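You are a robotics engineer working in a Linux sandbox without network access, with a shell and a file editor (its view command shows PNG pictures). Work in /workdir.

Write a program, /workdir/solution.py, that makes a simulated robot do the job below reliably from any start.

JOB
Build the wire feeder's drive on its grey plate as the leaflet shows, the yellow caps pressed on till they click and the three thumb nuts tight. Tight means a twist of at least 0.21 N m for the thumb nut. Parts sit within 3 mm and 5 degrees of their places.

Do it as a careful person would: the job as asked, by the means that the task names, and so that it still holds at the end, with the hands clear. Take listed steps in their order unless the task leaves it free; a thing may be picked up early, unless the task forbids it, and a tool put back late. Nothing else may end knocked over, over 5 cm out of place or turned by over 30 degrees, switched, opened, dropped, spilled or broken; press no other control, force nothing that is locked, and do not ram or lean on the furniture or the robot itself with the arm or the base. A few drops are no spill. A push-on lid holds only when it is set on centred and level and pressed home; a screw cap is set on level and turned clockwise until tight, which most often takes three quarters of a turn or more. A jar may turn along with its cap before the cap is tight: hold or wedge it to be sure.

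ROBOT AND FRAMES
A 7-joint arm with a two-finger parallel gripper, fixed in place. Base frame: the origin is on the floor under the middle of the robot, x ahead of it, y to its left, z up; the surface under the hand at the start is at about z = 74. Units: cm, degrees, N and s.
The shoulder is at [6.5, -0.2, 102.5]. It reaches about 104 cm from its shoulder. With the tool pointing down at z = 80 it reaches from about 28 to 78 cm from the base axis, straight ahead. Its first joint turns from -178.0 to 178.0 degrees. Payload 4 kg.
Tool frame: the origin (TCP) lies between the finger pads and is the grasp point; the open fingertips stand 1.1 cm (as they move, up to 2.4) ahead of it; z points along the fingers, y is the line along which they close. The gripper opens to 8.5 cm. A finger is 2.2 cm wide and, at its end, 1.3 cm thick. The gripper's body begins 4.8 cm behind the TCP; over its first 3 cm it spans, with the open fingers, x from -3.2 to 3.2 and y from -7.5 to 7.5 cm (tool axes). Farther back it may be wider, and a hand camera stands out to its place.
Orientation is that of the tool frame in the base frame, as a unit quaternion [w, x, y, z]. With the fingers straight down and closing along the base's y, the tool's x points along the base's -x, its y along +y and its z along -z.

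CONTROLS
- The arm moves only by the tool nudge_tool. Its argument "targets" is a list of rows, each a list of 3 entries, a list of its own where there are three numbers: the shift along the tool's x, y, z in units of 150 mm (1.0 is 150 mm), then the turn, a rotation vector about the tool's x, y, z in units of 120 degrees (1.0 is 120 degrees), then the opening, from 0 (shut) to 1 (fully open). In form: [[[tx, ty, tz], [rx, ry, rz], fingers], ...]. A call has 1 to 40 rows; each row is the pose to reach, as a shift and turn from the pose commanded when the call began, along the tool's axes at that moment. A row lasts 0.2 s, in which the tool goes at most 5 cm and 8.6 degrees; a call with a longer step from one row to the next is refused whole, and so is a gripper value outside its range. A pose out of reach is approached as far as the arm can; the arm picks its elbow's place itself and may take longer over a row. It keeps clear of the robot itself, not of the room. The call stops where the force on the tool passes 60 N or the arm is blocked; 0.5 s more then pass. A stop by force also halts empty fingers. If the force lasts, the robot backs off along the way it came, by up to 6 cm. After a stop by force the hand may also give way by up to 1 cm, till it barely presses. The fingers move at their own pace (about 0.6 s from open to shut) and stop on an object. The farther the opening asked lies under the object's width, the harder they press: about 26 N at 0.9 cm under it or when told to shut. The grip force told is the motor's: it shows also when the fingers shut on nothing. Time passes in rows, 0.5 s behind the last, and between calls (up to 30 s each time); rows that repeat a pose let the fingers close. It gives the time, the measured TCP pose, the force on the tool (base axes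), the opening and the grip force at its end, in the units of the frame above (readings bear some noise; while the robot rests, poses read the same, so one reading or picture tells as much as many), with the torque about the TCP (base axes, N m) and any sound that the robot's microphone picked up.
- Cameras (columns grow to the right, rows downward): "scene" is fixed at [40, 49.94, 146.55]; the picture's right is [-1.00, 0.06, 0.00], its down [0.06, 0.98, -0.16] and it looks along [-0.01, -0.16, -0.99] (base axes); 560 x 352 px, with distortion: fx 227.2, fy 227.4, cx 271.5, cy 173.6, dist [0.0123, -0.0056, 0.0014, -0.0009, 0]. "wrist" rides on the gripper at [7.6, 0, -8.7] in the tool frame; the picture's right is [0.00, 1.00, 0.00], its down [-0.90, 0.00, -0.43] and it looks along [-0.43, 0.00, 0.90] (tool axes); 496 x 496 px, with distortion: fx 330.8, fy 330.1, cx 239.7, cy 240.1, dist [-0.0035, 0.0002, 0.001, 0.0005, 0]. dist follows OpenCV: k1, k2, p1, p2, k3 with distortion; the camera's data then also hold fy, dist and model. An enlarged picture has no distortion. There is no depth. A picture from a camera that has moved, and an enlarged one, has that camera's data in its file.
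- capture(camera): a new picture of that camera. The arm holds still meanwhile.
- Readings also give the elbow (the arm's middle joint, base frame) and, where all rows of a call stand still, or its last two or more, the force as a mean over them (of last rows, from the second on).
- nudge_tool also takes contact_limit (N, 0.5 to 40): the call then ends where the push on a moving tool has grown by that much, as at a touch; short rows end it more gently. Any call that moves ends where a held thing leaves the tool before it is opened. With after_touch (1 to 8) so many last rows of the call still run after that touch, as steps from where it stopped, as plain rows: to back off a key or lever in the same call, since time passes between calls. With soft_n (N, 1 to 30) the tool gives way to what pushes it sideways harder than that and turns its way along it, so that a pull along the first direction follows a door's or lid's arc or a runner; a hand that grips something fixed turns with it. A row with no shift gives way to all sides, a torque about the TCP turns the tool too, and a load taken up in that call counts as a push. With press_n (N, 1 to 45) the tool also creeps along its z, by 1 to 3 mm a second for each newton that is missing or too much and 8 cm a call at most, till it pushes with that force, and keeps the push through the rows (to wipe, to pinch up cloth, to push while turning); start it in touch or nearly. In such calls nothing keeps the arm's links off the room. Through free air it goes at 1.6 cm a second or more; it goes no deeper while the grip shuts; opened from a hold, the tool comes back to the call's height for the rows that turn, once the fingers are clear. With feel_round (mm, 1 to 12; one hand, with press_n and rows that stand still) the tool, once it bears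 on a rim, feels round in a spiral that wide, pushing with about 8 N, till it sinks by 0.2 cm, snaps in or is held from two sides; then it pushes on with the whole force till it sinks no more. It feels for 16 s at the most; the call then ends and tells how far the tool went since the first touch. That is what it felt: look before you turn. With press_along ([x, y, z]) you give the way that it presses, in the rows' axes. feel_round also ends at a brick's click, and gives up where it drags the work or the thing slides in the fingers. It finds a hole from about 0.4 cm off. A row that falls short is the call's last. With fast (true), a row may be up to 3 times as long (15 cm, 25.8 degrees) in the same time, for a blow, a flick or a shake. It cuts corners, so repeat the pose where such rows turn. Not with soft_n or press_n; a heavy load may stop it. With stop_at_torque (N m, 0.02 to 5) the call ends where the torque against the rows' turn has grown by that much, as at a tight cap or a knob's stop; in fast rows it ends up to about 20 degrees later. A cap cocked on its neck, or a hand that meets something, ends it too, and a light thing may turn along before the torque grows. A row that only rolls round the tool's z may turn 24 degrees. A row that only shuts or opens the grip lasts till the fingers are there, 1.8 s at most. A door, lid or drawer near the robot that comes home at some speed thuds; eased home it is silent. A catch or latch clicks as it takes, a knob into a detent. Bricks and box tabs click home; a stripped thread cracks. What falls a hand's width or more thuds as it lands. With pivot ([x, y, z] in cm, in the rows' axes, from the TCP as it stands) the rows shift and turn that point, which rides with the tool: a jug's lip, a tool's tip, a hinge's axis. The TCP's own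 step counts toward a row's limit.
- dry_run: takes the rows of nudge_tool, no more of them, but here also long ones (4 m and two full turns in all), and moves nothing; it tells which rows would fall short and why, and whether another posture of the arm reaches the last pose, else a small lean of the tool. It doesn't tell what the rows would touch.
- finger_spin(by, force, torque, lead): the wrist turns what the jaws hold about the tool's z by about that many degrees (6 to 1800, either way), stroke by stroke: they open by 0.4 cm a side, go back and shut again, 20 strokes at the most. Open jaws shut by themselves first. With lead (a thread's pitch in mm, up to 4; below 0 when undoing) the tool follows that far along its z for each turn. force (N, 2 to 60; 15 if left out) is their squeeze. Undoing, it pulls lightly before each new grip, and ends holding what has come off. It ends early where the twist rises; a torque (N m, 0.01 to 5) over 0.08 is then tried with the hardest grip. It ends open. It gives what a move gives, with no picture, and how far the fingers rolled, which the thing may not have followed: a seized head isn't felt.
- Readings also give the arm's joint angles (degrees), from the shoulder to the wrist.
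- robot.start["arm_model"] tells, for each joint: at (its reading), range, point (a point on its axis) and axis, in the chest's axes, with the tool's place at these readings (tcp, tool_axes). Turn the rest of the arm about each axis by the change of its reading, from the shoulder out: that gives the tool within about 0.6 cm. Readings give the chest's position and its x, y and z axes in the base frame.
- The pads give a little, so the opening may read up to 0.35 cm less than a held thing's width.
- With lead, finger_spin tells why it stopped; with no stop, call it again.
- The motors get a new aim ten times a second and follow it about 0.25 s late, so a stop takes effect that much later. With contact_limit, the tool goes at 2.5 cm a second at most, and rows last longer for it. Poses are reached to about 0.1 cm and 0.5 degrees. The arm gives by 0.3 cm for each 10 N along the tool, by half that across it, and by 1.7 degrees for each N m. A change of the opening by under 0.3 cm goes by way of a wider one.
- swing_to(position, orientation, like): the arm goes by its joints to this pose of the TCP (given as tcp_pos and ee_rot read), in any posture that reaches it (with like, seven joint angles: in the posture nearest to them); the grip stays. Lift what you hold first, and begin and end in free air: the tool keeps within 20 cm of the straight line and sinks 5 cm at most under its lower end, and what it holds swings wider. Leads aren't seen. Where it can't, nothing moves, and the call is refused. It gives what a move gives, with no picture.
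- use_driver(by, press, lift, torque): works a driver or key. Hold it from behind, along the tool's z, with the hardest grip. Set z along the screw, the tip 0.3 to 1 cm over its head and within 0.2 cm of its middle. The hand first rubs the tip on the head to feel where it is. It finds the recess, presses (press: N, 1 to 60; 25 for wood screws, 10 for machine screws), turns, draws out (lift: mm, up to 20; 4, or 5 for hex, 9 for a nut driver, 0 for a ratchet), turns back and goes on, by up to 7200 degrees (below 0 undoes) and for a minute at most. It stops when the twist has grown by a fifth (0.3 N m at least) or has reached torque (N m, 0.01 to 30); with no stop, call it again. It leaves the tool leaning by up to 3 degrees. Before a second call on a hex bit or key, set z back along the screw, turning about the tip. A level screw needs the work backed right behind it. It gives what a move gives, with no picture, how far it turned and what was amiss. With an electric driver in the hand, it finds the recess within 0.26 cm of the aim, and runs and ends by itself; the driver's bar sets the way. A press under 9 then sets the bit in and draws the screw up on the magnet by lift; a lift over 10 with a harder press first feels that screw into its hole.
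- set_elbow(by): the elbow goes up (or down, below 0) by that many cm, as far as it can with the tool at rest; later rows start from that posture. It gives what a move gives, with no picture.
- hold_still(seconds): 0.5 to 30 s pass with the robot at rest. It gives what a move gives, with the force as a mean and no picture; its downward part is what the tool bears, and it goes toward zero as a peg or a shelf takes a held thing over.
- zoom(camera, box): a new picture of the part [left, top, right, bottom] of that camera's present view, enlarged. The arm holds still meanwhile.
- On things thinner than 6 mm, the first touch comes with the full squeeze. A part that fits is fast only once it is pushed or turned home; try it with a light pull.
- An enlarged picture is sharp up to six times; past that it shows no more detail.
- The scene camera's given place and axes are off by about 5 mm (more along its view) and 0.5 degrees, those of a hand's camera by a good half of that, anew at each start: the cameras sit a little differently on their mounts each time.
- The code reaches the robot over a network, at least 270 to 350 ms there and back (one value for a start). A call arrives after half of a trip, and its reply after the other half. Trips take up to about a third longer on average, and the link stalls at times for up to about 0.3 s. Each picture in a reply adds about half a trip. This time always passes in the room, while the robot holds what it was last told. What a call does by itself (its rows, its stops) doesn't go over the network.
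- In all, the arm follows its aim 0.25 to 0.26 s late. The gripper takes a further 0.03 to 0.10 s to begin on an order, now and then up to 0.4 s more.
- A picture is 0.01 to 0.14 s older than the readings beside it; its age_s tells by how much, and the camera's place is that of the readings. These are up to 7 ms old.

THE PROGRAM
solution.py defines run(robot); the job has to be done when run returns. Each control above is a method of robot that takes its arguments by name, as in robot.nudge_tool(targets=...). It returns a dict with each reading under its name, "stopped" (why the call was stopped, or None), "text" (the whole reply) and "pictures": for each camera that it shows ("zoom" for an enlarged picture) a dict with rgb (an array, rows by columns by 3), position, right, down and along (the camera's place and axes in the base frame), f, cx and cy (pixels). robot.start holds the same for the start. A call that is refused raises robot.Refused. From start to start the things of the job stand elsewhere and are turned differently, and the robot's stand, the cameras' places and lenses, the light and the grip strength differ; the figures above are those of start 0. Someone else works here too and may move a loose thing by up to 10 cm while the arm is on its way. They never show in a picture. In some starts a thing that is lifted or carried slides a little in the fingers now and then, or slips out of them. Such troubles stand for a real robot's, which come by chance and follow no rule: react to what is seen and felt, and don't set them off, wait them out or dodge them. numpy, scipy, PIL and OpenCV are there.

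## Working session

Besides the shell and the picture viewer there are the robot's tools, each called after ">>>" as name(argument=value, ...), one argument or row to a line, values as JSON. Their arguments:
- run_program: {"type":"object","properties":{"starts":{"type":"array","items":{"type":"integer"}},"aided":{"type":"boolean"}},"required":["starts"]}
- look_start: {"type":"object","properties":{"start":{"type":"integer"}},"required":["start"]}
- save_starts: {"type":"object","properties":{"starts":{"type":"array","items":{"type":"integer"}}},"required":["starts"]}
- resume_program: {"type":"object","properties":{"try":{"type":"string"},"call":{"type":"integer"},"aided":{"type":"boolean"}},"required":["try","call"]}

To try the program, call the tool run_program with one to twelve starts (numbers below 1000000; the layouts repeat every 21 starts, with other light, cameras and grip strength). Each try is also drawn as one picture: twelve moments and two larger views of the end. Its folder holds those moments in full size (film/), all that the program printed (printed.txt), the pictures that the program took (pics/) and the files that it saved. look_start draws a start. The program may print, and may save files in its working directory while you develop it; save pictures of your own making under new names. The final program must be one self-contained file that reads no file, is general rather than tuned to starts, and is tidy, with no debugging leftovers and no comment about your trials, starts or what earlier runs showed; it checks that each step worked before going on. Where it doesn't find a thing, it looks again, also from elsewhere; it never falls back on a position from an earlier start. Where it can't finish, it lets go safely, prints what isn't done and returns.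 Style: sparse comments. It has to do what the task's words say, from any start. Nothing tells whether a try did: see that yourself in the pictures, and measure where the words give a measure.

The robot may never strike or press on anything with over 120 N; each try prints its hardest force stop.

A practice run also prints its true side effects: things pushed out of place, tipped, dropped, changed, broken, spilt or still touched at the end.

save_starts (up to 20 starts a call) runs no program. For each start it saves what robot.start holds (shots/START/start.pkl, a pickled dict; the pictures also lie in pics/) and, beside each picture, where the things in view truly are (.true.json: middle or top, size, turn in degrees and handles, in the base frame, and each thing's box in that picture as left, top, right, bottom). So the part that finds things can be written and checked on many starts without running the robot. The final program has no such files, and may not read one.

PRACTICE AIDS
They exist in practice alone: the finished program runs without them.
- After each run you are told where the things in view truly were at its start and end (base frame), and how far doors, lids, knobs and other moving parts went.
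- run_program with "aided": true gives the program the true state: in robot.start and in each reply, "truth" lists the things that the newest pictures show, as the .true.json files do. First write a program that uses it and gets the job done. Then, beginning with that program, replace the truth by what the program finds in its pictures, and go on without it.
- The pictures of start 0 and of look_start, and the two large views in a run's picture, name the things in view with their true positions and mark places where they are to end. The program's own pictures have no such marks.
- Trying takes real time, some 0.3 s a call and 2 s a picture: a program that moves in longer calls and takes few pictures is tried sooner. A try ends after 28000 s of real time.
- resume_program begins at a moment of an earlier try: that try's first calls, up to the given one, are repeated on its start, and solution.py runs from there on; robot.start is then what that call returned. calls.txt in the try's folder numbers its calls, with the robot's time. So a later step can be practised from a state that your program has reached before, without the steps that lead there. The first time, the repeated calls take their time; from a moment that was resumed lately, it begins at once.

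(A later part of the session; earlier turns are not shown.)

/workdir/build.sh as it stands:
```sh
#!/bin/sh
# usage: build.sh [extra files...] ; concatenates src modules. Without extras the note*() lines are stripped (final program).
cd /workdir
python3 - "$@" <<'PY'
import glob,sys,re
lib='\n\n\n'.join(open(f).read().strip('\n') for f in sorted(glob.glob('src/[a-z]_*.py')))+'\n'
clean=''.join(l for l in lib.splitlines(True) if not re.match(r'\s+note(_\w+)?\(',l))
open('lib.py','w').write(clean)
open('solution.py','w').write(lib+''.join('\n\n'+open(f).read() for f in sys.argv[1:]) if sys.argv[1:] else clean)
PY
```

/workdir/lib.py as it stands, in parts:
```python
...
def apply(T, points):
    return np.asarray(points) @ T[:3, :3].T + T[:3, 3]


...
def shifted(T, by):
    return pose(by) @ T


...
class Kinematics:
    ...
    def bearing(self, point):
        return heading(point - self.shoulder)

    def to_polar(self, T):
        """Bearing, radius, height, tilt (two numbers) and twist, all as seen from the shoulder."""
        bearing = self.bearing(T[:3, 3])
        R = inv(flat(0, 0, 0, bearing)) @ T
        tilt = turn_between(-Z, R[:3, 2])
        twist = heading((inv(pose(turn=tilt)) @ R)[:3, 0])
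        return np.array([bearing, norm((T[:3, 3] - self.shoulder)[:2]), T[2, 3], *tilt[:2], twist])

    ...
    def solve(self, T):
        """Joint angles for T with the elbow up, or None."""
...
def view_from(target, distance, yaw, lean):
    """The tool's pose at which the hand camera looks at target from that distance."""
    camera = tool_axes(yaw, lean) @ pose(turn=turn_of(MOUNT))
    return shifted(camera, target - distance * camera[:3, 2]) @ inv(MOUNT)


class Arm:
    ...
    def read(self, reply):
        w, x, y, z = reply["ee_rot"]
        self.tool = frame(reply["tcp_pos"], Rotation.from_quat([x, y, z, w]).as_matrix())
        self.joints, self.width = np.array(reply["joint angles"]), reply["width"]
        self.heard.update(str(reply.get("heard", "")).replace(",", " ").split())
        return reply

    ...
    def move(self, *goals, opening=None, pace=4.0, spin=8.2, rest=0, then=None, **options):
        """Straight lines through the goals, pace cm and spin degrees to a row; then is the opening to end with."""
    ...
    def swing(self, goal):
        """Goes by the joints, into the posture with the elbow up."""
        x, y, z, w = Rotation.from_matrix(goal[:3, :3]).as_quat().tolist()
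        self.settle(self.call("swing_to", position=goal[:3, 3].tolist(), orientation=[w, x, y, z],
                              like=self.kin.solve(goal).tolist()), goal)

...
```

>>> run_program(
  starts=[3,8,12],
  aided=true,
)

```text
start 3: the program ran to its end; ended at 818 s after 515 calls; force stops 0; side effects: none; picture: runs/028_start3/film.png
truly, at the start (base frame, cm): brass pinion middle [45.3, 8.7, 75.3], turned -6.0 degrees; drive gear middle [33.6, 45.8, 75.0], turned -158.0 degrees; grooved drive roll middle [35.0, 27.1, 75.0], turned 135.0 degrees; drive gear middle [22.5, 34.0, 75.0], turned -142.0 degrees; grooved drive roll middle [37.0, 18.6, 75.0], turned -12.0 degrees; inlet guide middle [43.1, 42.1, 76.0], turned 34.0 degrees; centre guide middle [21.8, 49.6, 76.0], turned -158.0 degrees; outlet guide middle [38.8, 34.6, 76.0], turned -81.0 degrees; pressure arm middle [65.9, -2.9, 76.5], turned -124.0 degrees; pressure roll middle [82.2, 1.7, 75.0], turned 142.0 degrees; tension lever middle [75.4, 11.1, 75.1], turned 176.0 degrees; pressure arm middle [78.5, -7.2, 76.5], turned 109.0 degrees; pressure roll middle [51.0, -4.9, 75.0], turned -142.0 degrees; tension lever middle [61.9, 25.0, 75.1], turned 19.0 degrees; pivot bridge middle [92.7, -10.9, 74.5], turned 143.0 degrees; retaining cap middle [45.6, 1.9, 74.8], turned 130.0 degrees
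truly, at the end (base frame, cm): drive gear middle [33.6, 45.8, 75.0], turned -158.0 degrees; grooved drive roll middle [35.0, 27.1, 75.0], turned 135.0 degrees; drive gear middle [22.5, 34.0, 75.0], turned -142.0 degrees; grooved drive roll middle [37.0, 18.6, 75.0], turned -12.0 degrees; inlet guide middle [43.1, 42.1, 76.0], turned 34.0 degrees; centre guide middle [21.8, 49.6, 76.0], turned -158.0 degrees; outlet guide middle [38.8, 34.6, 76.0], turned -81.0 degrees; pressure arm middle [65.9, -2.9, 76.5], turned -124.0 degrees; pressure roll middle [82.2, 1.7, 75.0], turned 142.0 degrees; tension lever middle [75.4, 11.1, 75.1], turned 176.0 degrees; pressure arm middle [78.5, -7.2, 76.5], turned 109.0 degrees; pressure roll middle [51.0, -4.9, 75.0], turned -142.0 degrees; tension lever middle [61.9, 25.0, 75.1], turned 19.0 degrees; pivot bridge middle [92.7, -10.9, 74.5], turned 143.0 degrees; retaining cap middle [19.5, 40.3, 75.0], turned -131.0 degrees; retaining cap middle [45.2, 37.3, 74.9], turned 89.0 degrees

start 8: the program ran to its end; ended at 533 s after 236 calls; force stops 0; side effects: none; picture: runs/028_start8/film.png
truly, at the start (base frame, cm): brass pinion middle [35.1, 38.8, 75.3], turned -176.0 degrees; drive gear middle [37.1, 24.5, 75.0], turned -133.0 degrees; grooved drive roll middle [58.5, 47.8, 75.0], turned -86.0 degrees; drive gear middle [44.1, 34.1, 75.0], turned 55.0 degrees; grooved drive roll middle [39.3, 46.1, 75.0], turned -125.0 degrees; inlet guide middle [34.0, 0.4, 76.0], turned -111.0 degrees; centre guide middle [57.0, 19.2, 76.0], turned 105.0 degrees; outlet guide middle [35.3, 13.7, 76.0], turned 46.0 degrees; pressure arm middle [43.9, -22.7, 76.5], turned 139.0 degrees; pressure roll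 middle [54.5, -19.9, 75.0], turned -118.0 degrees; tension lever middle [64.9, 2.5, 75.1], turned -163.0 degrees; pressure arm middle [43.7, -35.0, 76.5], turned 167.0 degrees; pressure roll middle [69.9, -31.3, 75.0], turned -127.0 degrees; tension lever middle [67.9, -42.9, 75.1], turned -63.0 degrees; pivot bridge middle [63.3, -9.9, 74.5], turned -33.0 degrees; retaining cap middle [55.3, -13.7, 74.8], turned 97.0 degrees
truly, at the end (base frame, cm): brass pinion middle [35.1, 38.8, 75.3], turned -176.0 degrees; drive gear middle [37.1, 24.5, 75.0], turned -133.0 degrees; drive gear middle [44.1, 34.1, 75.0], turned 55.0 degrees; grooved drive roll middle [39.3, 46.1, 75.0], turned -125.0 degrees; inlet guide middle [34.0, 0.4, 76.0], turned -111.0 degrees; centre guide middle [57.0, 19.2, 76.0], turned 105.0 degrees; outlet guide middle [35.3, 13.7, 76.0], turned 46.0 degrees; pressure arm middle [43.9, -22.7, 76.5], turned 139.0 degrees; pressure roll middle [54.5, -19.9, 75.0], turned -118.0 degrees; tension lever middle [64.9, 2.5, 75.1], turned -163.0 degrees; pressure arm middle [43.7, -35.0, 76.5], turned 167.0 degrees; pressure roll middle [69.9, -31.3, 75.0], turned -127.0 degrees; tension lever middle [67.9, -42.9, 75.1], turned -63.0 degrees; pivot bridge middle [63.3, -9.9, 74.5], turned -33.0 degrees; retaining cap middle [52.2, -27.5, 74.8], turned 163.0 degrees; retaining cap middle [51.4, -42.9, 74.8], turned 107.0 degrees

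start 12: the program ran to its end; ended at 608 s after 249 calls; force stops 0; side effects: none; picture: runs/028_start12/film.png
truly, at the start (base frame, cm): brass pinion middle [10.2, 61.8, 75.3], turned -138.0 degrees; drive gear middle [29.8, 60.3, 75.0], turned 8.0 degrees; grooved drive roll middle [21.6, 73.9, 75.0], turned 149.0 degrees; drive gear middle [42.6, 57.7, 75.0], turned 18.0 degrees; grooved drive roll middle [37.0, 69.3, 75.0], turned -84.0 degrees; inlet guide middle [32.5, 43.4, 76.0], turned -5.0 degrees; centre guide middle [54.9, 43.9, 76.0], turned -44.0 degrees; outlet guide middle [15.0, 52.9, 76.0], turned 20.0 degrees; pressure arm middle [64.4, 29.0, 76.5], turned -132.0 degrees; pressure roll middle [58.1, 47.6, 75.0], turned -76.0 degrees; tension lever middle [85.0, 27.7, 75.1], turned 19.0 degrees; pressure arm middle [67.9, 7.0, 76.5], turned 40.0 degrees; pressure roll middle [51.3, 10.4, 75.0], turned 52.0 degrees; tension lever middle [82.8, 8.7, 75.1], turned 150.0 degrees; pivot bridge middle [58.5, 19.6, 74.5], turned -54.0 degrees; retaining cap middle [68.1, 22.0, 74.8], turned 19.0 degrees
truly, at the end (base frame, cm): brass pinion middle [10.2, 61.8, 75.3], turned -138.0 degrees; drive gear middle [29.8, 60.3, 75.0], turned 8.0 degrees; grooved drive roll middle [21.6, 73.9, 75.0], turned 149.0 degrees; drive gear middle [42.6, 57.7, 75.0], turned 18.0 degrees; grooved drive roll middle [37.0, 69.3, 75.0], turned -84.0 degrees; inlet guide middle [32.5, 43.4, 76.0], turned -5.0 degrees; centre guide middle [54.9, 43.9, 76.0], turned -44.0 degrees; outlet guide middle [15.0, 52.9, 76.0], turned 20.0 degrees; pressure arm middle [64.4, 29.0, 76.5], turned -132.0 degrees; pressure roll middle [58.1, 47.6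, 75.0], turned -76.0 degrees; tension lever middle [85.0, 27.7, 75.1], turned 19.0 degrees; pressure arm middle [67.9, 7.0, 76.5], turned 40.0 degrees; pressure roll middle [51.3, 10.4, 75.0], turned 52.0 degrees; tension lever middle [82.8, 8.7, 75.1], turned 150.0 degrees; pivot bridge middle [58.5, 19.6, 74.5], turned -54.0 degrees; retaining cap middle [25.2, 50.0, 74.8], turned 139.0 degrees
```

```bash
cd /workdir && for s in 3 8 12; do echo "## $s"; grep -v '^   ' runs/028_start$s/debug.txt | grep -v -E '^(width|first|slant|examine)' | cut -c1-170; done
```

```text
## 3
survey 20 [52.83  12.5   81.062] [  0.017  -0.017 -45.047]
=== FLIP cap
grasp cap [45.567  1.785 74.062] 0 [ 0.555 -0.831  0.019] 1.9 3.5 [  0.859  40.264  76.977  26.203  14.609 -60.859]
close look [0.033 0.029 0.   ] [ 0.  0. -0.] 1.0
set down [-44.678  -3.442  -6.088] [ 0.555 -0.831  0.019]
DROPPED the cap slipped out of the fingers
ON PLATE None None
grasp cap [ 86.838 -18.809  74.062] 0 [-0.981 -0.195  0.019] 1.9 3.5 [-13.675  81.468  76.458  28.791 -52.641  28.675]
close look [ 0.054  0.03  -0.   ] [-0. -0. -0.] 0.94
set down [-34.326   2.551  -6.088] [-0.981 -0.195  0.019]
SLID [-0.021  0.022 -0.015] 0.62 1.0 free [-0.009  0.003  0.542] [-0.04  16.839  0.014] 0.62
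grasp cap [30.386 38.596 74.97 ] 89 [ 0.  0. -1.] 1.9 3.5 [  57.331   45.546   77.035   23.247  -19.179 -137.007]
SETBACK there is no clear way for the hand
grasp cap [30.386 38.596 74.97 ] 89 [-0.981 -0.195  0.019] 1.6 3.2 [ 58.369  46.205  77.056   0.937  -0.59  -47.11 ]
close look [0.226 0.132 0.012] [-2.639  0.011  0.728] 0.9
set down [-22.414  12.56   -6.088] [-0.981 -0.195  0.019]
SLID [ 0.032 -0.045  0.003] 0.62 1.0 free [ 0.002 -0.05   0.047] [ 0.159  0.    -0.   ] 0.6
grasp cap [45.885 37.237 74.975] 89 [ 0.  0. -1.] 1.9 3.5 [ 42.918  54.875  77.04   18.448  23.831 -45.227]
SETBACK there is no clear way for the hand
grasp cap [45.885 37.237 74.975] 89 [-0.981 -0.195  0.019] 1.6 3.2 [43.58  54.021 77.061  0.555  0.958 45.046]
close look [ 0.034  0.057 -0.113] [-0.905 -0.005 -0.293] 1.0
set down [-22.414  12.56   -6.088] [-0.981 -0.195  0.019]
SLID [-0.006 -0.058 -0.009] 0.64 1.0 free [ 0.02  -0.021 -0.049] [-0.161 -0.     0.   ] 0.71
grasp cap [45.885 37.237 74.975] 89 [ 0.  0. -1.] 1.9 3.5 [ 42.918  54.875  77.04   18.448  23.831 -45.227]
SETBACK there is no clear way for the hand
grasp cap [45.885 37.237 74.975] 89 [-0.981 -0.195  0.019] 1.6 3.2 [43.58  54.021 77.061  0.555  0.958 45.046]
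close look [-0.108 -0.744 -0.1  ] [-0.115 -0.001 -0.027] 1.0
set down [-22.414  12.56   -6.088] [-0.981 -0.195  0.019]
SLID [-0.072 -0.042 -0.007] 0.51 1.0 free [-0.012 -0.034 -0.084] [-0.049  0.    -0.001] 0.55
grasp cap [45.885 37.237 74.975] 89 [ 0.  0. -1.] 1.9 3.5 [ 42.918  54.875  77.04   18.448  23.831 -45.227]
SETBACK there is no clear way for the hand
grasp cap [45.885 37.237 74.975] 89 [-0.981 -0.195  0.019] 1.6 3.2 [43.58  54.021 77.061  0.555  0.958 45.046]
close look [-0.037  0.13  -0.123] [-0.454  0.    -0.009] 1.0
set down [-22.414  12.56   -6.088] [-0.981 -0.195  0.019]
SLID [-0.107 -0.058 -0.006] 0.54 1.0 free [ 0.003 -0.054 -0.133] [ 0.682  0.124 -0.002] 0.61
grasp cap [45.885 37.237 74.975] 89 [ 0.  0. -1.] 1.9 3.5 [ 42.918  54.875  77.04   18.448  23.831 -45.227]
SETBACK there is no clear way for the hand
grasp cap [45.885 37.237 74.975] 89 [-0.981 -0.195  0.019] 1.6 3.2 [43.58  54.021 77.061  0.555  0.958 45.046]
close look [-0.043  0.087 -0.103] [-0.359  0.002  0.159] 0.99
set down [-22.414  12.56   -6.088] [-0.981 -0.195  0.019]
SLID [ 0.014 -0.061 -0.006] 0.61 1.0 free [ 0.047 -0.055 -0.054] [-0.222 -0.    -0.001] 0.66
grasp cap [45.885 37.237 74.975] 89 [ 0.  0. -1.] 1.9 3.5 [ 42.918  54.875  77.04   18.448  23.831 -45.227]
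SETBACK there is no clear way for the hand
grasp cap [45.885 37.237 74.975] 89 [-0.981 -0.195  0.019] 1.6 3.2 [43.58  54.021 77.061  0.555  0.958 45.046]
close look [-0.085  0.061 -0.109] [-0.615  0.005  0.257] 1.0
set down [-22.414  12.56   -6.088] [-0.981 -0.195  0.019]
SLID [-0.016 -0.057 -0.002] 0.63 1.0 free [-0.003 -0.053 -0.023] [-0.326 -0.    -0.   ] 0.63
grasp cap [45.885 37.237 74.975] 89 [ 0.  0. -1.] 1.9 3.5 [ 42.918  54.875  77.04   18.448  23.831 -45.227]
SETBACK there is no clear way for the hand
grasp cap [45.885 37.237 74.975] 89 [-0.981 -0.195  0.019] 1.6 3.2 [43.58  54.021 77.061  0.555  0.958 45.046]
close look [ 0.086 -0.035 -0.11 ] [-1.414 -0.    -0.017] 0.99
set down [-22.414  12.56   -6.088] [-0.981 -0.195  0.019]
SLID [-0.011 -0.055 -0.005] 0.6 1.0 free [ 0.046 -0.05  -0.083] [ 0.115 -0.    -0.   ] 0.62
=== FLIP nut
grasp nut [34.62  10.983 74.062] 0 [ 0.556 -0.831 -0.   ] 2.9 4.5 [ 18.771  30.878  76.91   29.425   5.842 -78.771]
close look [0.086 0.028 0.   ] [ 0.  0. -0.] 0.99
set down [-47.928  11.479  -5.558] [ 0.556 -0.831 -0.   ]
grasp nut [27.094 54.53  75.501] 90 [ 0.  0. -1.] 2.9 4.5 [ 69.068  58.566  77.255 -30.204   0.665  96.207]
close look [ 0.163  0.457 -0.166] [-0.515 -1.834 -0.899] 0.94
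set down [-47.     15.001  -4.87 ] [ 0.  0. -1.]
=== NOW UPSIDE DOWN [30.242 56.361 75.127]
grasp nut [30.242 56.361 74.062] 0 None 2.9 4.5 [66.718 61.358 77.145  0.     0.    -6.718]
close look [-0.022 -0.044 -0.   ] [ 0.  0. -0.] 0.72
UPSIDE DOWN
grasp nut [30.22  56.317 76.192] 180 [-0.831 -0.556 -0.   ] 2.9 4.5 [65.259 61.145 76.535 59.748 -5.499 84.742]
close look [-0.039  0.159  0.017] [ 0.464 -3.426  0.798] 1.0
set down [-45.013  11.673  -5.558] [-0.831 -0.556 -0.   ]
grasp nut [29.29  52.603 75.502] 90 [0. 0. 1.] 2.9 4.5 [ 63.748  57.553  77.083  30.067   2.949 -91.866]
SETBACK there is no clear way for the hand
grasp nut [29.29  52.603 75.502] 90 [0. 0. 1.] 2.9 4.5 [63.419 57.538 76.911 50.051  2.281 87.719]
close look [-0.145 -0.213 -0.098] [-1.022  0.302  0.858] 1.0
set down [-44.  12.  -7.] [0. 0. 1.]
DROPPED the nut slipped out of the fingers
ON PLATE None None
grasp nut [28.331 53.085 74.062] 0 None 2.9 4.5 [67.176 57.596 77.145  0.    -0.    -7.176]
close look [ 0.009  0.035 -0.   ] [ 0. -0. -0.] 0.93
=== TAKEN AS UPRIGHT
set down [-44.  12.  -7.] [0. 0. 1.]
## 8
survey 20 [46.183  1.503 81.003] [  0.006  -0.022 -89.937]
=== FLIP cap
grasp cap [ 55.213 -13.679  74.003] 0 [ 0.555 -0.831  0.019] 1.9 3.5 [-16.579  52.049  76.918  20.621  21.79  -43.421]
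close look [ 0.051 -0.005  0.   ] [-0.  0.  0.] 1.0
set down [25.234 12.263 -6.088] [ 0.555 -0.831  0.019]
SLID [ 0.052 -0.006 -0.002] 0.62 1.0 free [ 0.088 -0.007 -0.043] [-0.145  0.906  0.001] 0.76
grasp cap [ 58.475 -23.718  74.924] 89 [ 0.  0. -1.] 1.9 3.5 [-23.044  57.576  76.583 -59.962  -2.041 -83.72 ]
close look [ 0.005  0.03  -0.124] [-0.908  2.219  0.532] 0.86
set down [29.    6.   -5.38] [ 0.  0. -1.]
SLID [0.016 0.031 0.004] 0.33 1.0 free [-0.054  0.007  0.135] [ 0.66   2.694 -0.004] 0.41
=== NOW UPSIDE DOWN [ 52.217 -27.491  74.813]
grasp cap [ 52.217 -27.491  74.003] 0 None 1.9 3.5 [-30.742  53.761  76.791   0.      0.      0.742]
close look [-0.099  0.031 -0.   ] [0. 0. 0.] 0.82
UPSIDE DOWN
grasp cap [ 52.117 -27.46   75.623] 180 [-0.195 -0.981  0.019] 1.9 3.5 [-32.014  54.899  76.988  20.455  21.945 -42.986]
close look [-0.011  0.158 -0.24 ] [ 1.13   0.53  -0.653] 0.9
set down [26.688 11.573 -6.088] [-0.195 -0.981  0.019]
SLID [-0.107 -0.017 -0.002] 0.51 1.0 free [ 0.141 -0.017 -0.303] [-0.421  0.599  0.001] 0.45
grasp cap [ 57.787 -25.173  74.924] 89 [0. 0. 1.] 1.9 3.5 [-23.743  57.707  76.901 -40.138   2.581  80.509]
close look [-0.142 -0.346 -0.261] [ 1.95  -2.438  2.313] 0.91
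set down [29.  6. -7.] [0. 0. 1.]
SLID [-0.171 -0.01  -0.003] 0.59 1.0 free [ 0.216 -0.014 -0.227] [0.172 8.123 0.001] 0.94
grasp cap [ 52.217 -27.491  74.01 ] 0 None 1.9 3.5 [-30.742  53.761  76.798  -0.     -0.      0.   ]
close look [ 0.188  0.136 -0.   ] [ 0.  0. -0.] 0.9
=== TAKEN AS UPRIGHT
set down [29.  6. -7.] [0. 0. 1.]
=== FLIP nut
grasp nut [54.02  26.721 74.003] 0 [-0.831  0.556 -0.   ] 2.9 4.5 [ 30.478  54.19   76.615 -43.508 -24.638 -60.478]
close look [0.093 0.022 0.   ] [-0. -0. -0.] 0.79
set down [-25.056   6.494  -5.559] [-0.831  0.556 -0.   ]
grasp nut [52.651 26.565 75.442] 90 [ 0.  0. -1.] 2.9 4.5 [ 29.305  53.773  77.01   30.105   2.542 -92.642]
close look [ 0.042  0.012 -0.182] [-0.382 -2.769 -0.662] 0.95
set down [-35.      6.001  -4.87 ] [ 0.  0. -1.]
=== NOW UPSIDE DOWN [52.147 36.508 75.068]
grasp nut [52.147 36.508 74.003] 0 None 2.9 4.5 [38.363 58.84  77.086  0.     0.    -8.363]
close look [-0.098  0.067 -0.   ] [-0.  0.  0.] 0.7
UPSIDE DOWN
grasp nut [52.049 36.576 76.133] 180 [ 0.195  0.981 -0.   ] 2.9 4.5 [ 39.394  59.226  76.83  -27.322  12.39   65.606]
close look [ 0.102 -0.103 -0.011] [ 1.179  3.369 -0.68 ] 1.0
set down [-29.949   5.518  -5.558] [ 0.195  0.981 -0.   ]
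SLID [ 0.008 -0.01  -0.004] 0.39 1.0 free [ 0.156 -0.008 -0.241] [ 0.234 -2.817  0.004] 0.84
grasp nut [51.669 31.457 75.442] 90 [0. 0. 1.] 2.9 4.5 [ 32.125  55.294  77.023  30.203   0.715 -96.113]
close look [-0.04  -0.011 -0.134] [ 0.664 -1.537  1.151] 0.96
set down [-35.   6.  -7.] [0. 0. 1.]
grasp nut [52.147 36.508 73.999] 0 None 2.9 4.5 [ 38.363  58.84   77.081   0.      0.    -15.   ]
close look [-0.102  0.14  -0.   ] [ 0.  0. -0.] 0.92
=== TAKEN AS UPRIGHT
set down [-26.   6.  -7.] [0. 0. 1.]
## 12
survey 20 [45.742 33.727 81.063] [  0.015  -0.003 -45.046]
=== FLIP cap
grasp cap [67.985 21.992 74.063] 0 [-0.195 -0.981  0.019] 1.9 3.5 [  18.544   65.007   76.977   25.004  -16.577 -123.544]
close look [ 0.134  0.024 -0.   ] [ 0.  0. -0.] 0.96
set down [-37.349   6.482  -6.088] [-0.195 -0.981  0.019]
SLID [ 0.04   0.003 -0.003] 0.63 1.0 free [0.024 0.01  0.041] [-0.363  0.361  0.   ] 0.65
grasp cap [23.941 64.739 74.978] 89 [ 0.  0. -1.] 1.9 3.5 [ 74.252  67.081  77.043  30.135   0.346 -81.859]
close look [-0.021  0.249 -0.148] [ 0.186 -1.209  0.326] 0.97
set down [-44.     3.    -5.38] [ 0.  0. -1.]
SLID [-0.024 -0.006  0.01 ] 0.74 1.0 free [-0.036 -0.003  0.03 ] [ 0.557 -0.751  0.001] 0.74
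=== NOW UPSIDE DOWN [16.778 66.986 74.873]
grasp cap [16.778 66.986 74.063] 0 None 1.9 3.5 [80.86  67.848 76.85   0.     0.    -5.86 ]
close look [ 0.002 -0.101 -0.   ] [-0.  0.  0.] 0.95
UPSIDE DOWN
grasp cap [16.78  66.885 75.683] 180 [-0.981 -0.195  0.019] 1.9 3.5 [ 79.401  67.596  77.047  29.911  -2.302 -94.401]
close look [-0.111  0.097 -0.179] [ 0.056  0.883 -0.032] 0.84
set down [-38.647   5.514  -6.088] [-0.981 -0.195  0.019]
SLID [-0.027  0.018 -0.004] 0.44 1.0 free [-0.286  0.     0.396] [-0.175  4.544  0.001] 0.44
grasp cap [22.338 64.974 74.978] 89 [0. 0. 1.] 1.9 3.5 [ 74.268  67.089  77.04   30.279   0.653 -81.315]
close look [-0.355 -0.48  -0.32 ] [ 0.561 -3.305  0.955] 0.94
set down [-44.   3.  -7.] [0. 0. 1.]
SLID [-0.166  0.001 -0.002] 0.66 1.0 free [0.198 0.002 0.088] [-0.291 17.241  0.011] 0.8
grasp cap [16.778 66.986 74.066] 0 None 1.9 3.5 [80.86  67.848 76.853  0.     0.     0.   ]
close look [ 0.501 -0.194 -0.   ] [-0.  0.  0.] 0.91
=== TAKEN AS UPRIGHT
set down [-26.  -3.  -7.] [0. 0. 1.]
=== FLIP nut
grasp nut [35.708 25.729 74.063] 0 [ 0.195 -0.981  0.   ] 2.9 4.5 [  39.286   38.788   76.91    27.345  -12.339 -114.286]
close look [0.103 0.005 0.   ] [ 0.  0. -0.] 0.9
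set down [-39.061   3.091  -5.558] [ 0.195 -0.981  0.   ]
grasp nut [20.332 63.554 75.507] 90 [ 0.  0. -1.] 2.9 4.5 [ 77.641  64.591  77.525 -34.529   5.135  47.369]
close look [-0.165 -0.169 -0.242] [ 1.618 -1.793  2.807] 0.96
set down [-44.      3.001  -4.87 ] [ 0.  0. -1.]
=== NOW UPSIDE DOWN [16.778 66.986 75.128]
grasp nut [16.778 66.986 74.063] 0 None 2.9 4.5 [80.86  67.848 77.145  0.     0.    -5.86 ]
close look [-0.137 -0.165 -0.   ] [-0.  0. -0.] 0.7
UPSIDE DOWN
grasp nut [16.641 66.821 76.193] 180 [-0.556 -0.831  0.   ] 2.9 4.5 [ 80.161  66.538  76.772  32.032 -38.392  39.839]
close look [-0.017  0.196 -0.148] [0.52  0.933 0.623] 0.83
set down [-32.253  -1.034  -5.558] [-0.556 -0.831  0.   ]
SLID [-0.084  0.001  0.005] 0.74 1.0 free [-0.203  0.003  0.176] [-0.001 -1.905 -0.   ] 1.0
grasp nut [22.223 55.822 75.506] 90 [0. 0. 1.] 2.9 4.5 [ 71.856  59.341  77.524  32.746  12.096 -35.554]
close look [-0.725  0.444 -0.128] [ 0.037 -2.207  0.193] 0.91
set down [-41.   3.  -7.] [0. 0. 1.]
SLID [ 0.111 -0.019  0.004] 0.81 1.0 free [0.094 0.001 0.093] [-1.052  1.501  0.004] 0.89
grasp nut [18.898 64.863 74.066] 0 None 2.9 4.5 [78.754 66.134 77.148  0.    -0.     0.   ]
close look [ 0.016  0.05  -0.   ] [-0. -0. -0.] 0.89
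=== TAKEN AS UPRIGHT
set down [-32.   0.  -7.] [0. 0. 1.]
```

```bash
cd /workdir && grep -n -B8 -A2 "SETBACK there is no clear" runs/028_start3/debug.txt | cut -c1-230 | head -60; grep -n -B14 -A2 "SETBACK there is no clear" runs/028_start3/debug.txt | cut -c1-230 | tail -22
```

```text
94-   dry (row 21: joint 6, 7 at its end (1 is at the shoulder); short by 0.2 cm and 6.0 degrees; another posture of the arm reaches the las
95-   dry (row 19: joint 6, 7 at its end (1 is at the shoulder); short by 0.2 cm and 5.0 degrees; another posture of the arm reaches the las
96-   dry (row 27: joint 6, 7 at its end (1 is at the shoulder); short by 0.4 cm and 6.0 degrees; another posture of the arm reaches the las
97-   dry (row 26: joint 6, 7 at its end (1 is at the shoulder); short by 0.2 cm and 5.0 degrees; another posture of the arm reaches the las
98-   dry (row 24: joint 6, 7 at its end (1 is at the shoulder); short by 0.2 cm and 5.0 degrees; another posture of the arm reaches the las
99-   dry (row 29: joint 6, 7 at its end (1 is at the shoulder); short by 0.4 cm and 2.0 degrees; another posture of the arm reaches the las
100-   dry (row 29: joint 6, 7 at its end (1 is at the shoulder); short by 1.1 cm and 6.0 degrees; another posture of the arm reaches the las
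101-   dry (row 27: joint 6, 7 at its end (1 is at the shoulder); short by 0.9 cm and 6.0 degrees; another posture of the arm reaches the las
102:SETBACK there is no clear way for the hand
103-grasp cap [30.386 38.596 74.97 ] 89 [-0.981 -0.195  0.019] 1.6 3.2 [ 58.369  46.205  77.056   0.937  -0.59  -47.11 ]
104-   [148 289.3] nudge_tool {'targets': 22} tcp [30.41, 39.2, 86.23] F [-0.5, -0.1, -0.2] w 3.16 q [100, 56, 80, 101, 122, -75, -176]  
--
125-   dry (row 13: joint 6, 7 at its end (1 is at the shoulder); short by 0.3 cm and 3.0 degrees; another posture of the arm reaches the las
126-   dry (row 11: joint 6, 7 at its end (1 is at the shoulder); short by 0.4 cm and 3.0 degrees; another posture of the arm reaches the las
127-   dry (row 17: joint 6, 7 at its end (1 is at the shoulder); short by 1.0 cm and 4.0 degrees; another posture of the arm reaches the las
128-   dry (row 16: joint 6, 7 at its end (1 is at the shoulder); short by 0.6 cm and 2.0 degrees; another posture of the arm reaches the las
129-   dry (row 15: joint 6, 7 at its end (1 is at the shoulder); short by 1.1 cm and 5.0 degrees; another posture of the arm reaches the las
130-   dry (row 18: joint 6, 7 at its end (1 is at the shoulder); short by 2.6 cm and 5.0 degrees; another posture of the arm reaches the las
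131-   dry (row 17: joint 6, 7 at its end (1 is at the shoulder); short by 1.3 cm and 3.0 degrees; another posture of the arm reaches the las
132-   dry (row 16: joint 6, 7 at its end (1 is at the shoulder); short by 1.6 cm and 4.0 degrees; another posture of the arm reaches the las
133:SETBACK there is no clear way for the hand
134-grasp cap [45.885 37.237 74.975] 89 [-0.981 -0.195  0.019] 1.6 3.2 [43.58  54.021 77.061  0.555  0.958 45.046]
135-   [178 331.4] nudge_tool {'targets': 6} tcp [45.35, 37.25, 85.88] F [-0.5, -0.6, -0.7] w 3.19 q [60, 44, 30, 81, 156, -62, -117]  
--
156-   dry (row 13: joint 6, 7 at its end (1 is at the shoulder); short by 0.5 cm and 4.0 degrees; another posture of the arm reaches the las
157-   dry (row 11: joint 6, 7 at its end (1 is at the shoulder); short by 0.7 cm and 5.0 degrees; another posture of the arm reaches the las
158-   dry (row 17: joint 6, 7 at its end (1 is at the shoulder); short by 1.0 cm and 4.0 degrees; another posture of the arm reaches the las
159-   dry (row 16: joint 6, 7 at its end (1 is at the shoulder); short by 0.6 cm and 2.0 degrees; another posture of the arm reaches the las
160-   dry (row 15: joint 6, 7 at its end (1 is at the shoulder); short by 1.1 cm and 6.0 degrees; another posture of the arm reaches the las
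161-   dry (row 18: joint 6, 7 at its end (1 is at the shoulder); short by 2.6 cm and 6.0 degrees; another posture of the arm reaches the las
162-   dry (row 17: joint 6, 7 at its end (1 is at the shoulder); short by 1.4 cm and 3.0 degrees; another posture of the arm reaches the las
163-   dry (row 16: joint 6, 7 at its end (1 is at the shoulder); short by 1.7 cm and 4.0 degrees; another posture of the arm reaches the las
164:SETBACK there is no clear way for the hand
165-grasp cap [45.885 37.237 74.975] 89 [-0.981 -0.195  0.019] 1.6 3.2 [43.58  54.021 77.061  0.555  0.958 45.046]
166-   [208 367.9] nudge_tool {'targets': 6} tcp [45.27, 37.09, 85.83] F [0.7, -0.3, 0.3] w 3.19 q [58, 44, 28, 81, 158, -61, -118]  
--
187-   dry (row 13: joint 6, 7 at its end (1 is at the shoulder); short by 0.5 cm and 4.0 degrees; another posture of the arm reaches the las
188-   dry (row 11: joint 6, 7 at its end (1 is at the shoulder); short by 0.8 cm and 5.0 degrees; another posture of the arm reaches the las
189-   dry (row 17: joint 6, 7 at its end (1 is at the shoulder); short by 1.0 cm and 4.0 degrees; another posture of the arm reaches the las
190-   dry (row 16: joint 6, 7 at its end (1 is at the shoulder); short by 0.6 cm and 2.0 degrees; another posture of the arm reaches the las
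191-   dry (row 15: joint 6, 7 at its end (1 is at the shoulder); short by 1.1 cm and 6.0 degrees; another posture of the arm reaches the las
192-   dry (row 18: joint 6, 7 at its end (1 is at the shoulder); short by 2.6 cm and 6.0 degrees; another posture of the arm reaches the las
193-   dry (row 17: joint 6, 7 at its end (1 is at the shoulder); short by 1.4 cm and 3.0 degrees; another posture of the arm reaches the las
194-   dry (row 16: joint 6, 7 at its end (1 is at the shoulder); short by 1.7 cm and 4.0 degrees; another posture of the arm reaches the las
195:SETBACK there is no clear way for the hand
196-grasp cap [45.885 37.237 74.975] 89 [-0.981 -0.195  0.019] 1.6 3.2 [43.58  54.021 77.061  0.555  0.958 45.046]
197-   [238 405.3] nudge_tool {'targets': 6} tcp [45.26, 37.22, 85.99] F [0.0, -0.9, 0.6] w 3.24 q [60, 44, 29, 81, 157, -62, -118]  
--
218-   dry (row 13: joint 6, 7 at its end (1 is at the shoulder); short by 0.6 cm and 6.0 degrees; another posture of the arm reaches the las
219-   dry (row 11: joint 6, 7 at its end (1 is at the shoulder); short by 0.4 cm and 5.0 degrees; another posture of the arm reaches the las
220-   dry (row 17: joint 6, 7 at its end (1 is at the shoulder); short by 1.1 cm and 4.0 degrees; another posture of the arm reaches the las
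221-   dry (row 16: joint 6, 7 at its end (1 is at the shoulder); short by 0.7 cm and 3.0 degrees; another posture of the arm reaches the las
222-   dry (row 15: joint 6, 7 at its end (1 is at the shoulder); short by 1.2 cm and 6.0 degrees; another posture of the arm reaches the las
223-   dry (row 18: joint 6, 7 at its end (1 is at the shoulder); short by 2.7 cm and 6.0 degrees; another posture of the arm reaches the las
224-   dry (row 17: joint 6, 7 at its end (1 is at the shoulder); short by 1.5 cm and 3.0 degrees; another posture of the arm reaches the las
225-   dry (row 16: joint 6, 7 at its end (1 is at the shoulder); short by 1.8 cm and 4.0 degrees; another posture of the arm reaches the las
226:SETBACK there is no clear way for the hand
227-grasp cap [45.885 37.237 74.975] 89 [-0.981 -0.195  0.019] 1.6 3.2 [43.58  54.021 77.061  0.555  0.958 45.046]
228-   [268 442.5] nudge_tool {'targets': 6} tcp [45.48, 37.39, 86.11] F [-0.6, -0.3, 0.0] w 3.2 q [60, 44, 30, 80, 156, -62, -117]  
--
287-   dry (row 16: joint 6, 7 at its end (1 is at the shoulder); short by 1.7 cm and 4.0 degrees; another posture of the arm reaches the las
288:SETBACK there is no clear way for the hand
289-grasp cap [45.885 37.237 74.975] 89 [-0.981 -0.195  0.019] 1.6 3.2 [43.58  54.021 77.061  0.555  0.958 45.046]
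290-   [328 519.0] nudge_tool {'targets': 6} tcp [45.24, 37.21, 86.03] F [0.9, -1.3, 0.9] w 3.18 q [59, 44, 30, 82, 156, -62, -116]  
--
409-   [451 718.9] nudge_tool {'targets': 4} tcp [27.41, 53.99, 80.61] F [0.0, 0.0, -0.6] w 4.13 q [105, 69, 58, 63, 156, -74, -88]  
410-grasp nut [29.29  52.603 75.502] 90 [0. 0. 1.] 2.9 4.5 [ 63.748  57.553  77.083  30.067   2.949 -91.866]
411-   dry (row 26: joint 7 at its end (1 is at the shoulder); short by 0.5 cm and 8.0 degrees; another posture of the arm reaches the last p
412-   dry (row 25: joint 6, 7 at its end (1 is at the shoulder); short by 0.3 cm and 6.0 degrees; another posture of the arm reaches the las
413-   dry (row 23: joint 6, 7 at its end (1 is at the shoulder); short by 0.3 cm and 5.0 degrees; another posture of the arm reaches the las
414-   dry (row 23: joint 7 at its end (1 is at the shoulder); short by 0.3 cm and 4.0 degrees; another posture of the arm reaches the last p
415-   dry (row 22: joint 7 at its end (1 is at the shoulder); short by 0.3 cm and 5.0 degrees; another posture of the arm reaches the last p
416-   dry (row 20: joint 6, 7 at its end (1 is at the shoulder); short by 0.3 cm and 3.0 degrees; another posture of the arm reaches the las
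417-   dry (row 27: joint 6, 7 at its end (1 is at the shoulder); short by 0.4 cm and 4.0 degrees; another posture of the arm reaches the las
418-   dry (row 27: joint 6, 7 at its end (1 is at the shoulder); short by 0.8 cm and 7.0 degrees; another posture of the arm reaches the las
419-   dry (row 25: joint 6, 7 at its end (1 is at the shoulder); short by 0.5 cm and 5.0 degrees; another posture of the arm reaches the las
420-   dry (row 28: joint 6, 7 at its end (1 is at the shoulder); short by 0.3 cm and 2.0 degrees; another posture of the arm reaches the las
421-   dry (row 28: joint 6, 7 at its end (1 is at the shoulder); short by 0.9 cm and 5.0 degrees; another posture of the arm reaches the las
422-   dry (row 27: joint 6, 7 at its end (1 is at the shoulder); short by 1.3 cm and 6.0 degrees; another posture of the arm reaches the las
423:SETBACK there is no clear way for the hand
424-grasp nut [29.29  52.603 75.502] 90 [0. 0. 1.] 2.9 4.5 [63.419 57.538 76.911 50.051  2.281 87.719]
425-   [465 731.3] nudge_tool {'targets': 18} tcp [38.11, 48.55, 82.73] F [0.0, -0.1, -0.2] w 4.52 q [45, 69, 24, 53, 119, -99, -46]  
```

```bash
cd /workdir && for r in 027 023 022 021; do grep -c "no clear way" runs/${r}_start*/debug.txt 2>/dev/null | grep -v ':0'; done; grep -h "^   dry" runs/027*/debug.txt | cut -c1-150 | sed 's/[0-9.]\+/N/g' | sort | uniq -c | sort -rn | head
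```

```text
(no output)
```

```bash
cd /workdir && cat > tmp/flipstat.py <<'E'
import re,glob,sys
for f in sorted(glob.glob('runs/0[12][0-9]_start*/debug.txt')):
    qs=[(int(m.group(1)),eval(m.group(2))) for m in re.finditer(r'\[(\d+) [\d.]+\].* q (\[[^\]]*\])',open(f).read())]
    if not qs: continue
    fl=[n for n,q in qs if q[5]<0]; sh=[n for n,q in qs if q[1]<0 and abs(q[2])>100]; big=[n for n,q in qs if abs(q[4])>110]
    if fl or big or sh: print(f.split('/')[1],len(qs),'J6<0',len(fl),fl[:1],fl[-1:],'J5big',len(big),'shoulder',len(sh), 'last', qs[-1][0])
E
python3 tmp/flipstat.py; ls -d runs/0[12][0-9]_start* | wc -l
```

```text
018_start13 704 J6<0 2 [521] [522] J5big 0 shoulder 0 last 1301
023_start28 703 J6<0 0 [] [] J5big 0 shoulder 696 last 1108
026_start6 291 J6<0 7 [396] [415] J5big 0 shoulder 0 last 497
027_start57 519 J6<0 4 [318] [321] J5big 0 shoulder 0 last 789
028_start12 135 J6<0 0 [] [] J5big 6 shoulder 0 last 249
028_start3 182 J6<0 157 [81] [515] J5big 151 shoulder 0 last 515
71
```

```bash
cd /workdir && sed -n 40,93p runs/028_start3/debug.txt | cut -c1-200
```

```text
   [85 207.9] nudge_tool {'targets': 22, 'contact_limit': 5} tcp [85.34, -19.04, 76.27] F [0.1, -0.8, -0.5] w 3.58 q [-32, 72, -11, 70, 77, -30, -41]  
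   [86 209.4] nudge_tool {'targets': 2} tcp [85.33, -19.05, 76.29] F [0.2, -1.0, -0.6] w 1.9 q [-32, 72, -11, 70, 77, -30, -41]  
width 1.9 1.9
   [87 210.8] nudge_tool {'targets': 3} tcp [85.39, -19.0, 78.79] F [0.7, 0.0, 0.8] w 1.9 q [-31, 69, -11, 71, 79, -30, -44]  
   dry (row 18: joint 7 at its end (1 is at the shoulder); short by 0.1 cm and 4.0 degrees; another posture of the arm reaches the last p
   dry (row 18: joint 7 at its end (1 is at the shoulder); short by 0.3 cm and 8.0 degrees; another posture of the arm reaches the last p
   dry (row 16: joint 7 at its end (1 is at the shoulder); short by 0.1 cm and 4.0 degrees; another posture of the arm reaches the last p
   dry (row 15: joint 7 at its end (1 is at the shoulder); short by 1.3 cm and 4.0 degrees; another posture of the arm reaches the last p
   dry (row 14: joint 7 at its end (1 is at the shoulder); short by 0.4 cm and 3.0 degrees; another posture of the arm reaches the last p
   dry (row 13: joint 7 at its end (1 is at the shoulder); short by 0.7 cm and 6.0 degrees; another posture of the arm reaches the last p
   dry (row 17: joint 7 at its end (1 is at the shoulder); short by 0.7 cm and 6.0 degrees; another posture of the arm reaches the last p
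   dry (row 16: joint 7 at its end (1 is at the shoulder); short by 1.5 cm and 6.0 degrees; another posture of the arm reaches the last p
   dry (row 14: joint 7 at its end (1 is at the shoulder); short by 0.5 cm and 4.0 degrees; another posture of the arm reaches the last p
   dry (row 19: joint 7 at its end (1 is at the shoulder); short by 0.4 cm and 3.0 degrees; another posture of the arm reaches the last p
   dry (row 19: joint 7 at its end (1 is at the shoulder); short by 0.9 cm and 7.0 degrees; another posture of the arm reaches the last p
   dry (row 18: joint 7 at its end (1 is at the shoulder); short by 0.7 cm and 8.0 degrees; another posture of the arm reaches the last p
   dry (row 25: joint 7 at its end (1 is at the shoulder); short by 1.9 cm and 3.0 degrees; another posture of the arm reaches the last p
   dry (row 23: joint 7 at its end (1 is at the shoulder); short by 0.6 cm and 1.0 degrees; another posture of the arm reaches the last p
   dry (row 21: joint 7 at its end (1 is at the shoulder); short by 1.9 cm and 3.0 degrees; another posture of the arm reaches the last p
   dry (row 22: joint 7 at its end (1 is at the shoulder); short by 2.5 cm and 4.0 degrees; another posture of the arm reaches the last p
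   dry (row 19: joint 7 at its end (1 is at the shoulder); short by 0.4 cm and 1.0 degrees; another posture of the arm reaches the last p
   dry (row 17: joint 7 at its end (1 is at the shoulder); short by 1.1 cm and 2.0 degrees; another posture of the arm reaches the last p
   dry (row 26: joint 6, 7 at its end (1 is at the shoulder); short by 0.7 cm and 2.0 degrees; another posture of the arm reaches the las
   dry (row 25: joint 6, 7 at its end (1 is at the shoulder); short by 1.2 cm and 2.0 degrees; another posture of the arm reaches the las
   dry (row 22: joint 6, 7 at its end (1 is at the shoulder); short by 0.9 cm and 2.0 degrees; another posture of the arm reaches the las
   dry (row 27: joint 6, 7 at its end (1 is at the shoulder); short by 1.4 cm and 3.0 degrees; another posture of the arm reaches the las
   dry (row 26: joint 6, 7 at its end (1 is at the shoulder); short by 1.1 cm and 2.0 degrees; another posture of the arm reaches the las
   dry (row 24: joint 6, 7 at its end (1 is at the shoulder); short by 1.0 cm and 2.0 degrees; another posture of the arm reaches the las
   dry (row 22: joint 7 at its end (1 is at the shoulder); short by 0.5 cm and 1.0 degrees; another posture of the arm reaches the last p
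   dry (row 21: joint 7 at its end (1 is at the shoulder); short by 2.0 cm and 3.0 degrees; another posture of the arm reaches the last p
   dry (row 19: joint 7 at its end (1 is at the shoulder); short by 2.3 cm and 4.0 degrees; another posture of the arm reaches the last p
   dry (row 20: joint 7 at its end (1 is at the shoulder); short by 1.9 cm and 3.0 degrees; another posture of the arm reaches the last p
   dry (row 18: joint 7 at its end (1 is at the shoulder); short by 0.9 cm and 2.0 degrees; another posture of the arm reaches the last p
   dry (row 16: joint 7 at its end (1 is at the shoulder); short by 0.8 cm and 1.0 degrees; another posture of the arm reaches the last p
   dry (row 23: joint 7 at its end (1 is at the shoulder); short by 0.7 cm and 1.0 degrees; another posture of the arm reaches the last p
   dry (row 22: joint 7 at its end (1 is at the shoulder); short by 1.4 cm and 3.0 degrees; another posture of the arm reaches the last p
   dry (row 20: joint 7 at its end (1 is at the shoulder); short by 0.8 cm and 2.0 degrees; another posture of the arm reaches the last p
   dry (row 25: joint 7 at its end (1 is at the shoulder); short by 1.5 cm and 3.0 degrees; another posture of the arm reaches the last p
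   dry (row 24: joint 6, 7 at its end (1 is at the shoulder); short by 2.2 cm and 5.0 degrees; another posture of the arm reaches the las
   dry (row 21: joint 6, 7 at its end (1 is at the shoulder); short by 0.7 cm and 1.0 degrees; another posture of the arm reaches the las
set down [-34.326   2.551  -6.088] [-0.981 -0.195  0.019]
   [126 260.1] nudge_tool {'targets': 40} tcp [53.33, 34.38, 82.02] F [0.2, 0.1, -0.1] w 1.9 q [52, 51, 30, 75, 155, -59, -125]  
   [127 264.9] nudge_tool {'targets': 20} tcp [30.1, 40.97, 80.61] F [-1.7, 0.4, -1.0] w 1.9 q [89, 62, 46, 71, 159, -83, -124]  
   [128 266.9] set_elbow {'by': 20} tcp [30.12, 40.97, 80.57] F [0.2, -0.2, -0.2] w 1.9 q [80, 58, 25, 70, 174, -80, -136]  {'out of reach, approached as far as the arm can': 'row 1'}
SLID [-0.021  0.022 -0.015] 0.62 1.0 free [-0.009  0.003  0.542] [-0.04  16.839  0.014] 0.62
   [131 271.3] nudge_tool {'targets': 1, 'contact_limit': 3} tcp [30.17, 40.86, 77.87] F [0.7, -0.3, -0.1] w 1.9 q [81, 61, 28, 71, 171, -78, -135]  
   [132 273.4] nudge_tool {'targets': 6, 'contact_limit': 3} tcp [30.14, 40.79, 76.89] F [0.0, -0.1, 0.1] w 1.9 q [87, 64, 40, 71, 161, -79, -128]  
   [133 274.9] nudge_tool {'targets': 2} tcp [30.15, 40.8, 76.93] F [-0.8, 0.0, 0.5] w 3.07 q [87, 64, 40, 71, 161, -79, -128]  
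   [134 276.8] nudge_tool {'targets': 5} tcp [29.94, 42.81, 80.5] F [0.5, -0.6, -0.4] w 3.07 q [88, 64, 44, 66, 159, -86, -127]  
grasp cap [30.386 38.596 74.97 ] 89 [ 0.  0. -1.] 1.9 3.5 [  57.331   45.546   77.035   23.247  -19.179 -137.007]
   dry (row 24: joint 6, 7 at its end (1 is at the shoulder); short by 0.3 cm and 6.0 degrees; another posture of the arm reaches the las
   dry (row 24: joint 6, 7 at its end (1 is at the shoulder); short by 0.3 cm and 7.0 degrees; another posture of the arm reaches the las
   dry (row 22: joint 6, 7 at its end (1 is at the shoulder); short by 0.3 cm and 6.0 degrees; another posture of the arm reaches the las
   dry (row 21: joint 7 at its end (1 is at the shoulder); short by 0.4 cm and 5.0 degrees; another posture of the arm reaches the last p
```

```bash
cd /workdir && cat > tmp/unflip.py <<'E'
def run(robot):
    import pickle
    np.set_printoptions(precision=1, suppress=True, linewidth=200)
    d = pickle.load(open('/workdir/runs/028_start3/log.pkl', 'rb'))
    class R:
        def __init__(s): s.start = {**d['start'], **robot.start}; s.start['pictures'] = {'wrist': None}; s.Refused = robot.Refused
        def __getattr__(s, n): return getattr(robot, n)
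    arm = Arm(R()); kin = arm.kin
    print(arm.joints, kin.wrist, kin.range.tolist())
    arm.move(shifted(arm.aim, 20 * Z)); print(arm.joints, kin.to_polar(arm.tool))
    T = view_from(apply(d['plate'], (0, 2, 0)), 46, kin.bearing(d['plate'][:3, 3]), 27)
    print('goal', kin.to_polar(T), kin.solve(T))
    for goal in (arm.aim, T):
        try:
            arm.swing(goal); print('ok', arm.joints); break
        except Setback as e: print(e)
E
./build.sh tmp/dbg.py tmp/unflip.py; grep -n "^178\b" runs/028_start3/calls.txt | cut -c1-200; head -3 runs/028_start3/calls.txt | cut -c1-200
```

```text
178:178 331.4 s nudge_tool
1 10.4 s swing_to
2 10.8 s zoom
3 14.4 s dry_run
```

>>> resume_program(
  try="028_start3",
  call=178,
)

```text
start 3: the program ran to its end; ended at 337 s after 2 calls; force stops 0; side effects: none; picture: runs/029_start3/film.png
truly, at the start (base frame, cm): brass pinion middle [45.3, 8.7, 75.3], turned -6.0 degrees; drive gear middle [33.6, 45.8, 75.0], turned -158.0 degrees; grooved drive roll middle [35.0, 27.1, 75.0], turned 135.0 degrees; drive gear middle [22.5, 34.0, 75.0], turned -142.0 degrees; grooved drive roll middle [37.0, 18.6, 75.0], turned -12.0 degrees; inlet guide middle [43.1, 42.1, 76.0], turned 34.0 degrees; centre guide middle [21.8, 49.6, 76.0], turned -158.0 degrees; outlet guide middle [38.8, 34.6, 76.0], turned -81.0 degrees; pressure arm middle [65.9, -2.9, 76.5], turned -124.0 degrees; pressure roll middle [82.2, 1.7, 75.0], turned 142.0 degrees; tension lever middle [75.4, 11.1, 75.1], turned 176.0 degrees; pressure arm middle [78.5, -7.2, 76.5], turned 109.0 degrees; pressure roll middle [51.0, -4.9, 75.0], turned -142.0 degrees; tension lever middle [61.9, 25.0, 75.1], turned 19.0 degrees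; pivot bridge middle [92.7, -10.9, 74.5], turned 143.0 degrees; retaining cap middle [45.6, 1.9, 74.8], turned 130.0 degrees
truly, at the end (base frame, cm): drive gear middle [33.6, 45.8, 75.0], turned -158.0 degrees; grooved drive roll middle [35.0, 27.1, 75.0], turned 135.0 degrees; drive gear middle [22.5, 34.0, 75.0], turned -142.0 degrees; grooved drive roll middle [37.0, 18.6, 75.0], turned -12.0 degrees; inlet guide middle [43.1, 42.2, 76.0], turned 30.0 degrees; centre guide middle [21.8, 49.6, 76.0], turned -158.0 degrees; outlet guide middle [38.8, 34.6, 76.0], turned -81.0 degrees; pressure arm middle [65.9, -2.9, 76.5], turned -124.0 degrees; pressure roll middle [82.2, 1.7, 75.0], turned 142.0 degrees; tension lever middle [75.4, 11.1, 75.1], turned 176.0 degrees; pressure arm middle [78.5, -7.2, 76.5], turned 109.0 degrees; pressure roll middle [51.0, -4.9, 75.0], turned -142.0 degrees; tension lever middle [61.9, 25.0, 75.1], turned 19.0 degrees; pivot bridge middle [92.7, -10.9, 74.5], turned 143.0 degrees; retaining cap middle [24.6, 42.5, 74.8], turned -70.0 degrees; retaining cap middle [63.6, 32.6, 74.8], turned 127.0 degrees
[  40.8   41.1   23.9   87.5  146.8  -46.5 -108. ] [  0.  -0. -31.] [[-175.0, 175.0], [-126.0, 126.0], [-175.0, 175.0], [2.0, 145.0], [-175.0, 175.0], [-117.0, 117.0], [-175.0, 175.0]]
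[  42.7   30.6   29.    66.9  156.3  -75.2 -120.4] [ 30.5  58.6 106.1   6.1 -12.7  43.7]
goal [ 16.2  46.1 115.9  -0.6 -27.   -1.2] [16.5  0.9  0.  91.1  0.8 61.  -1.8]
ok [24.8 29.8 -2.9 65.6 -6.1 72.5 48.5]
```

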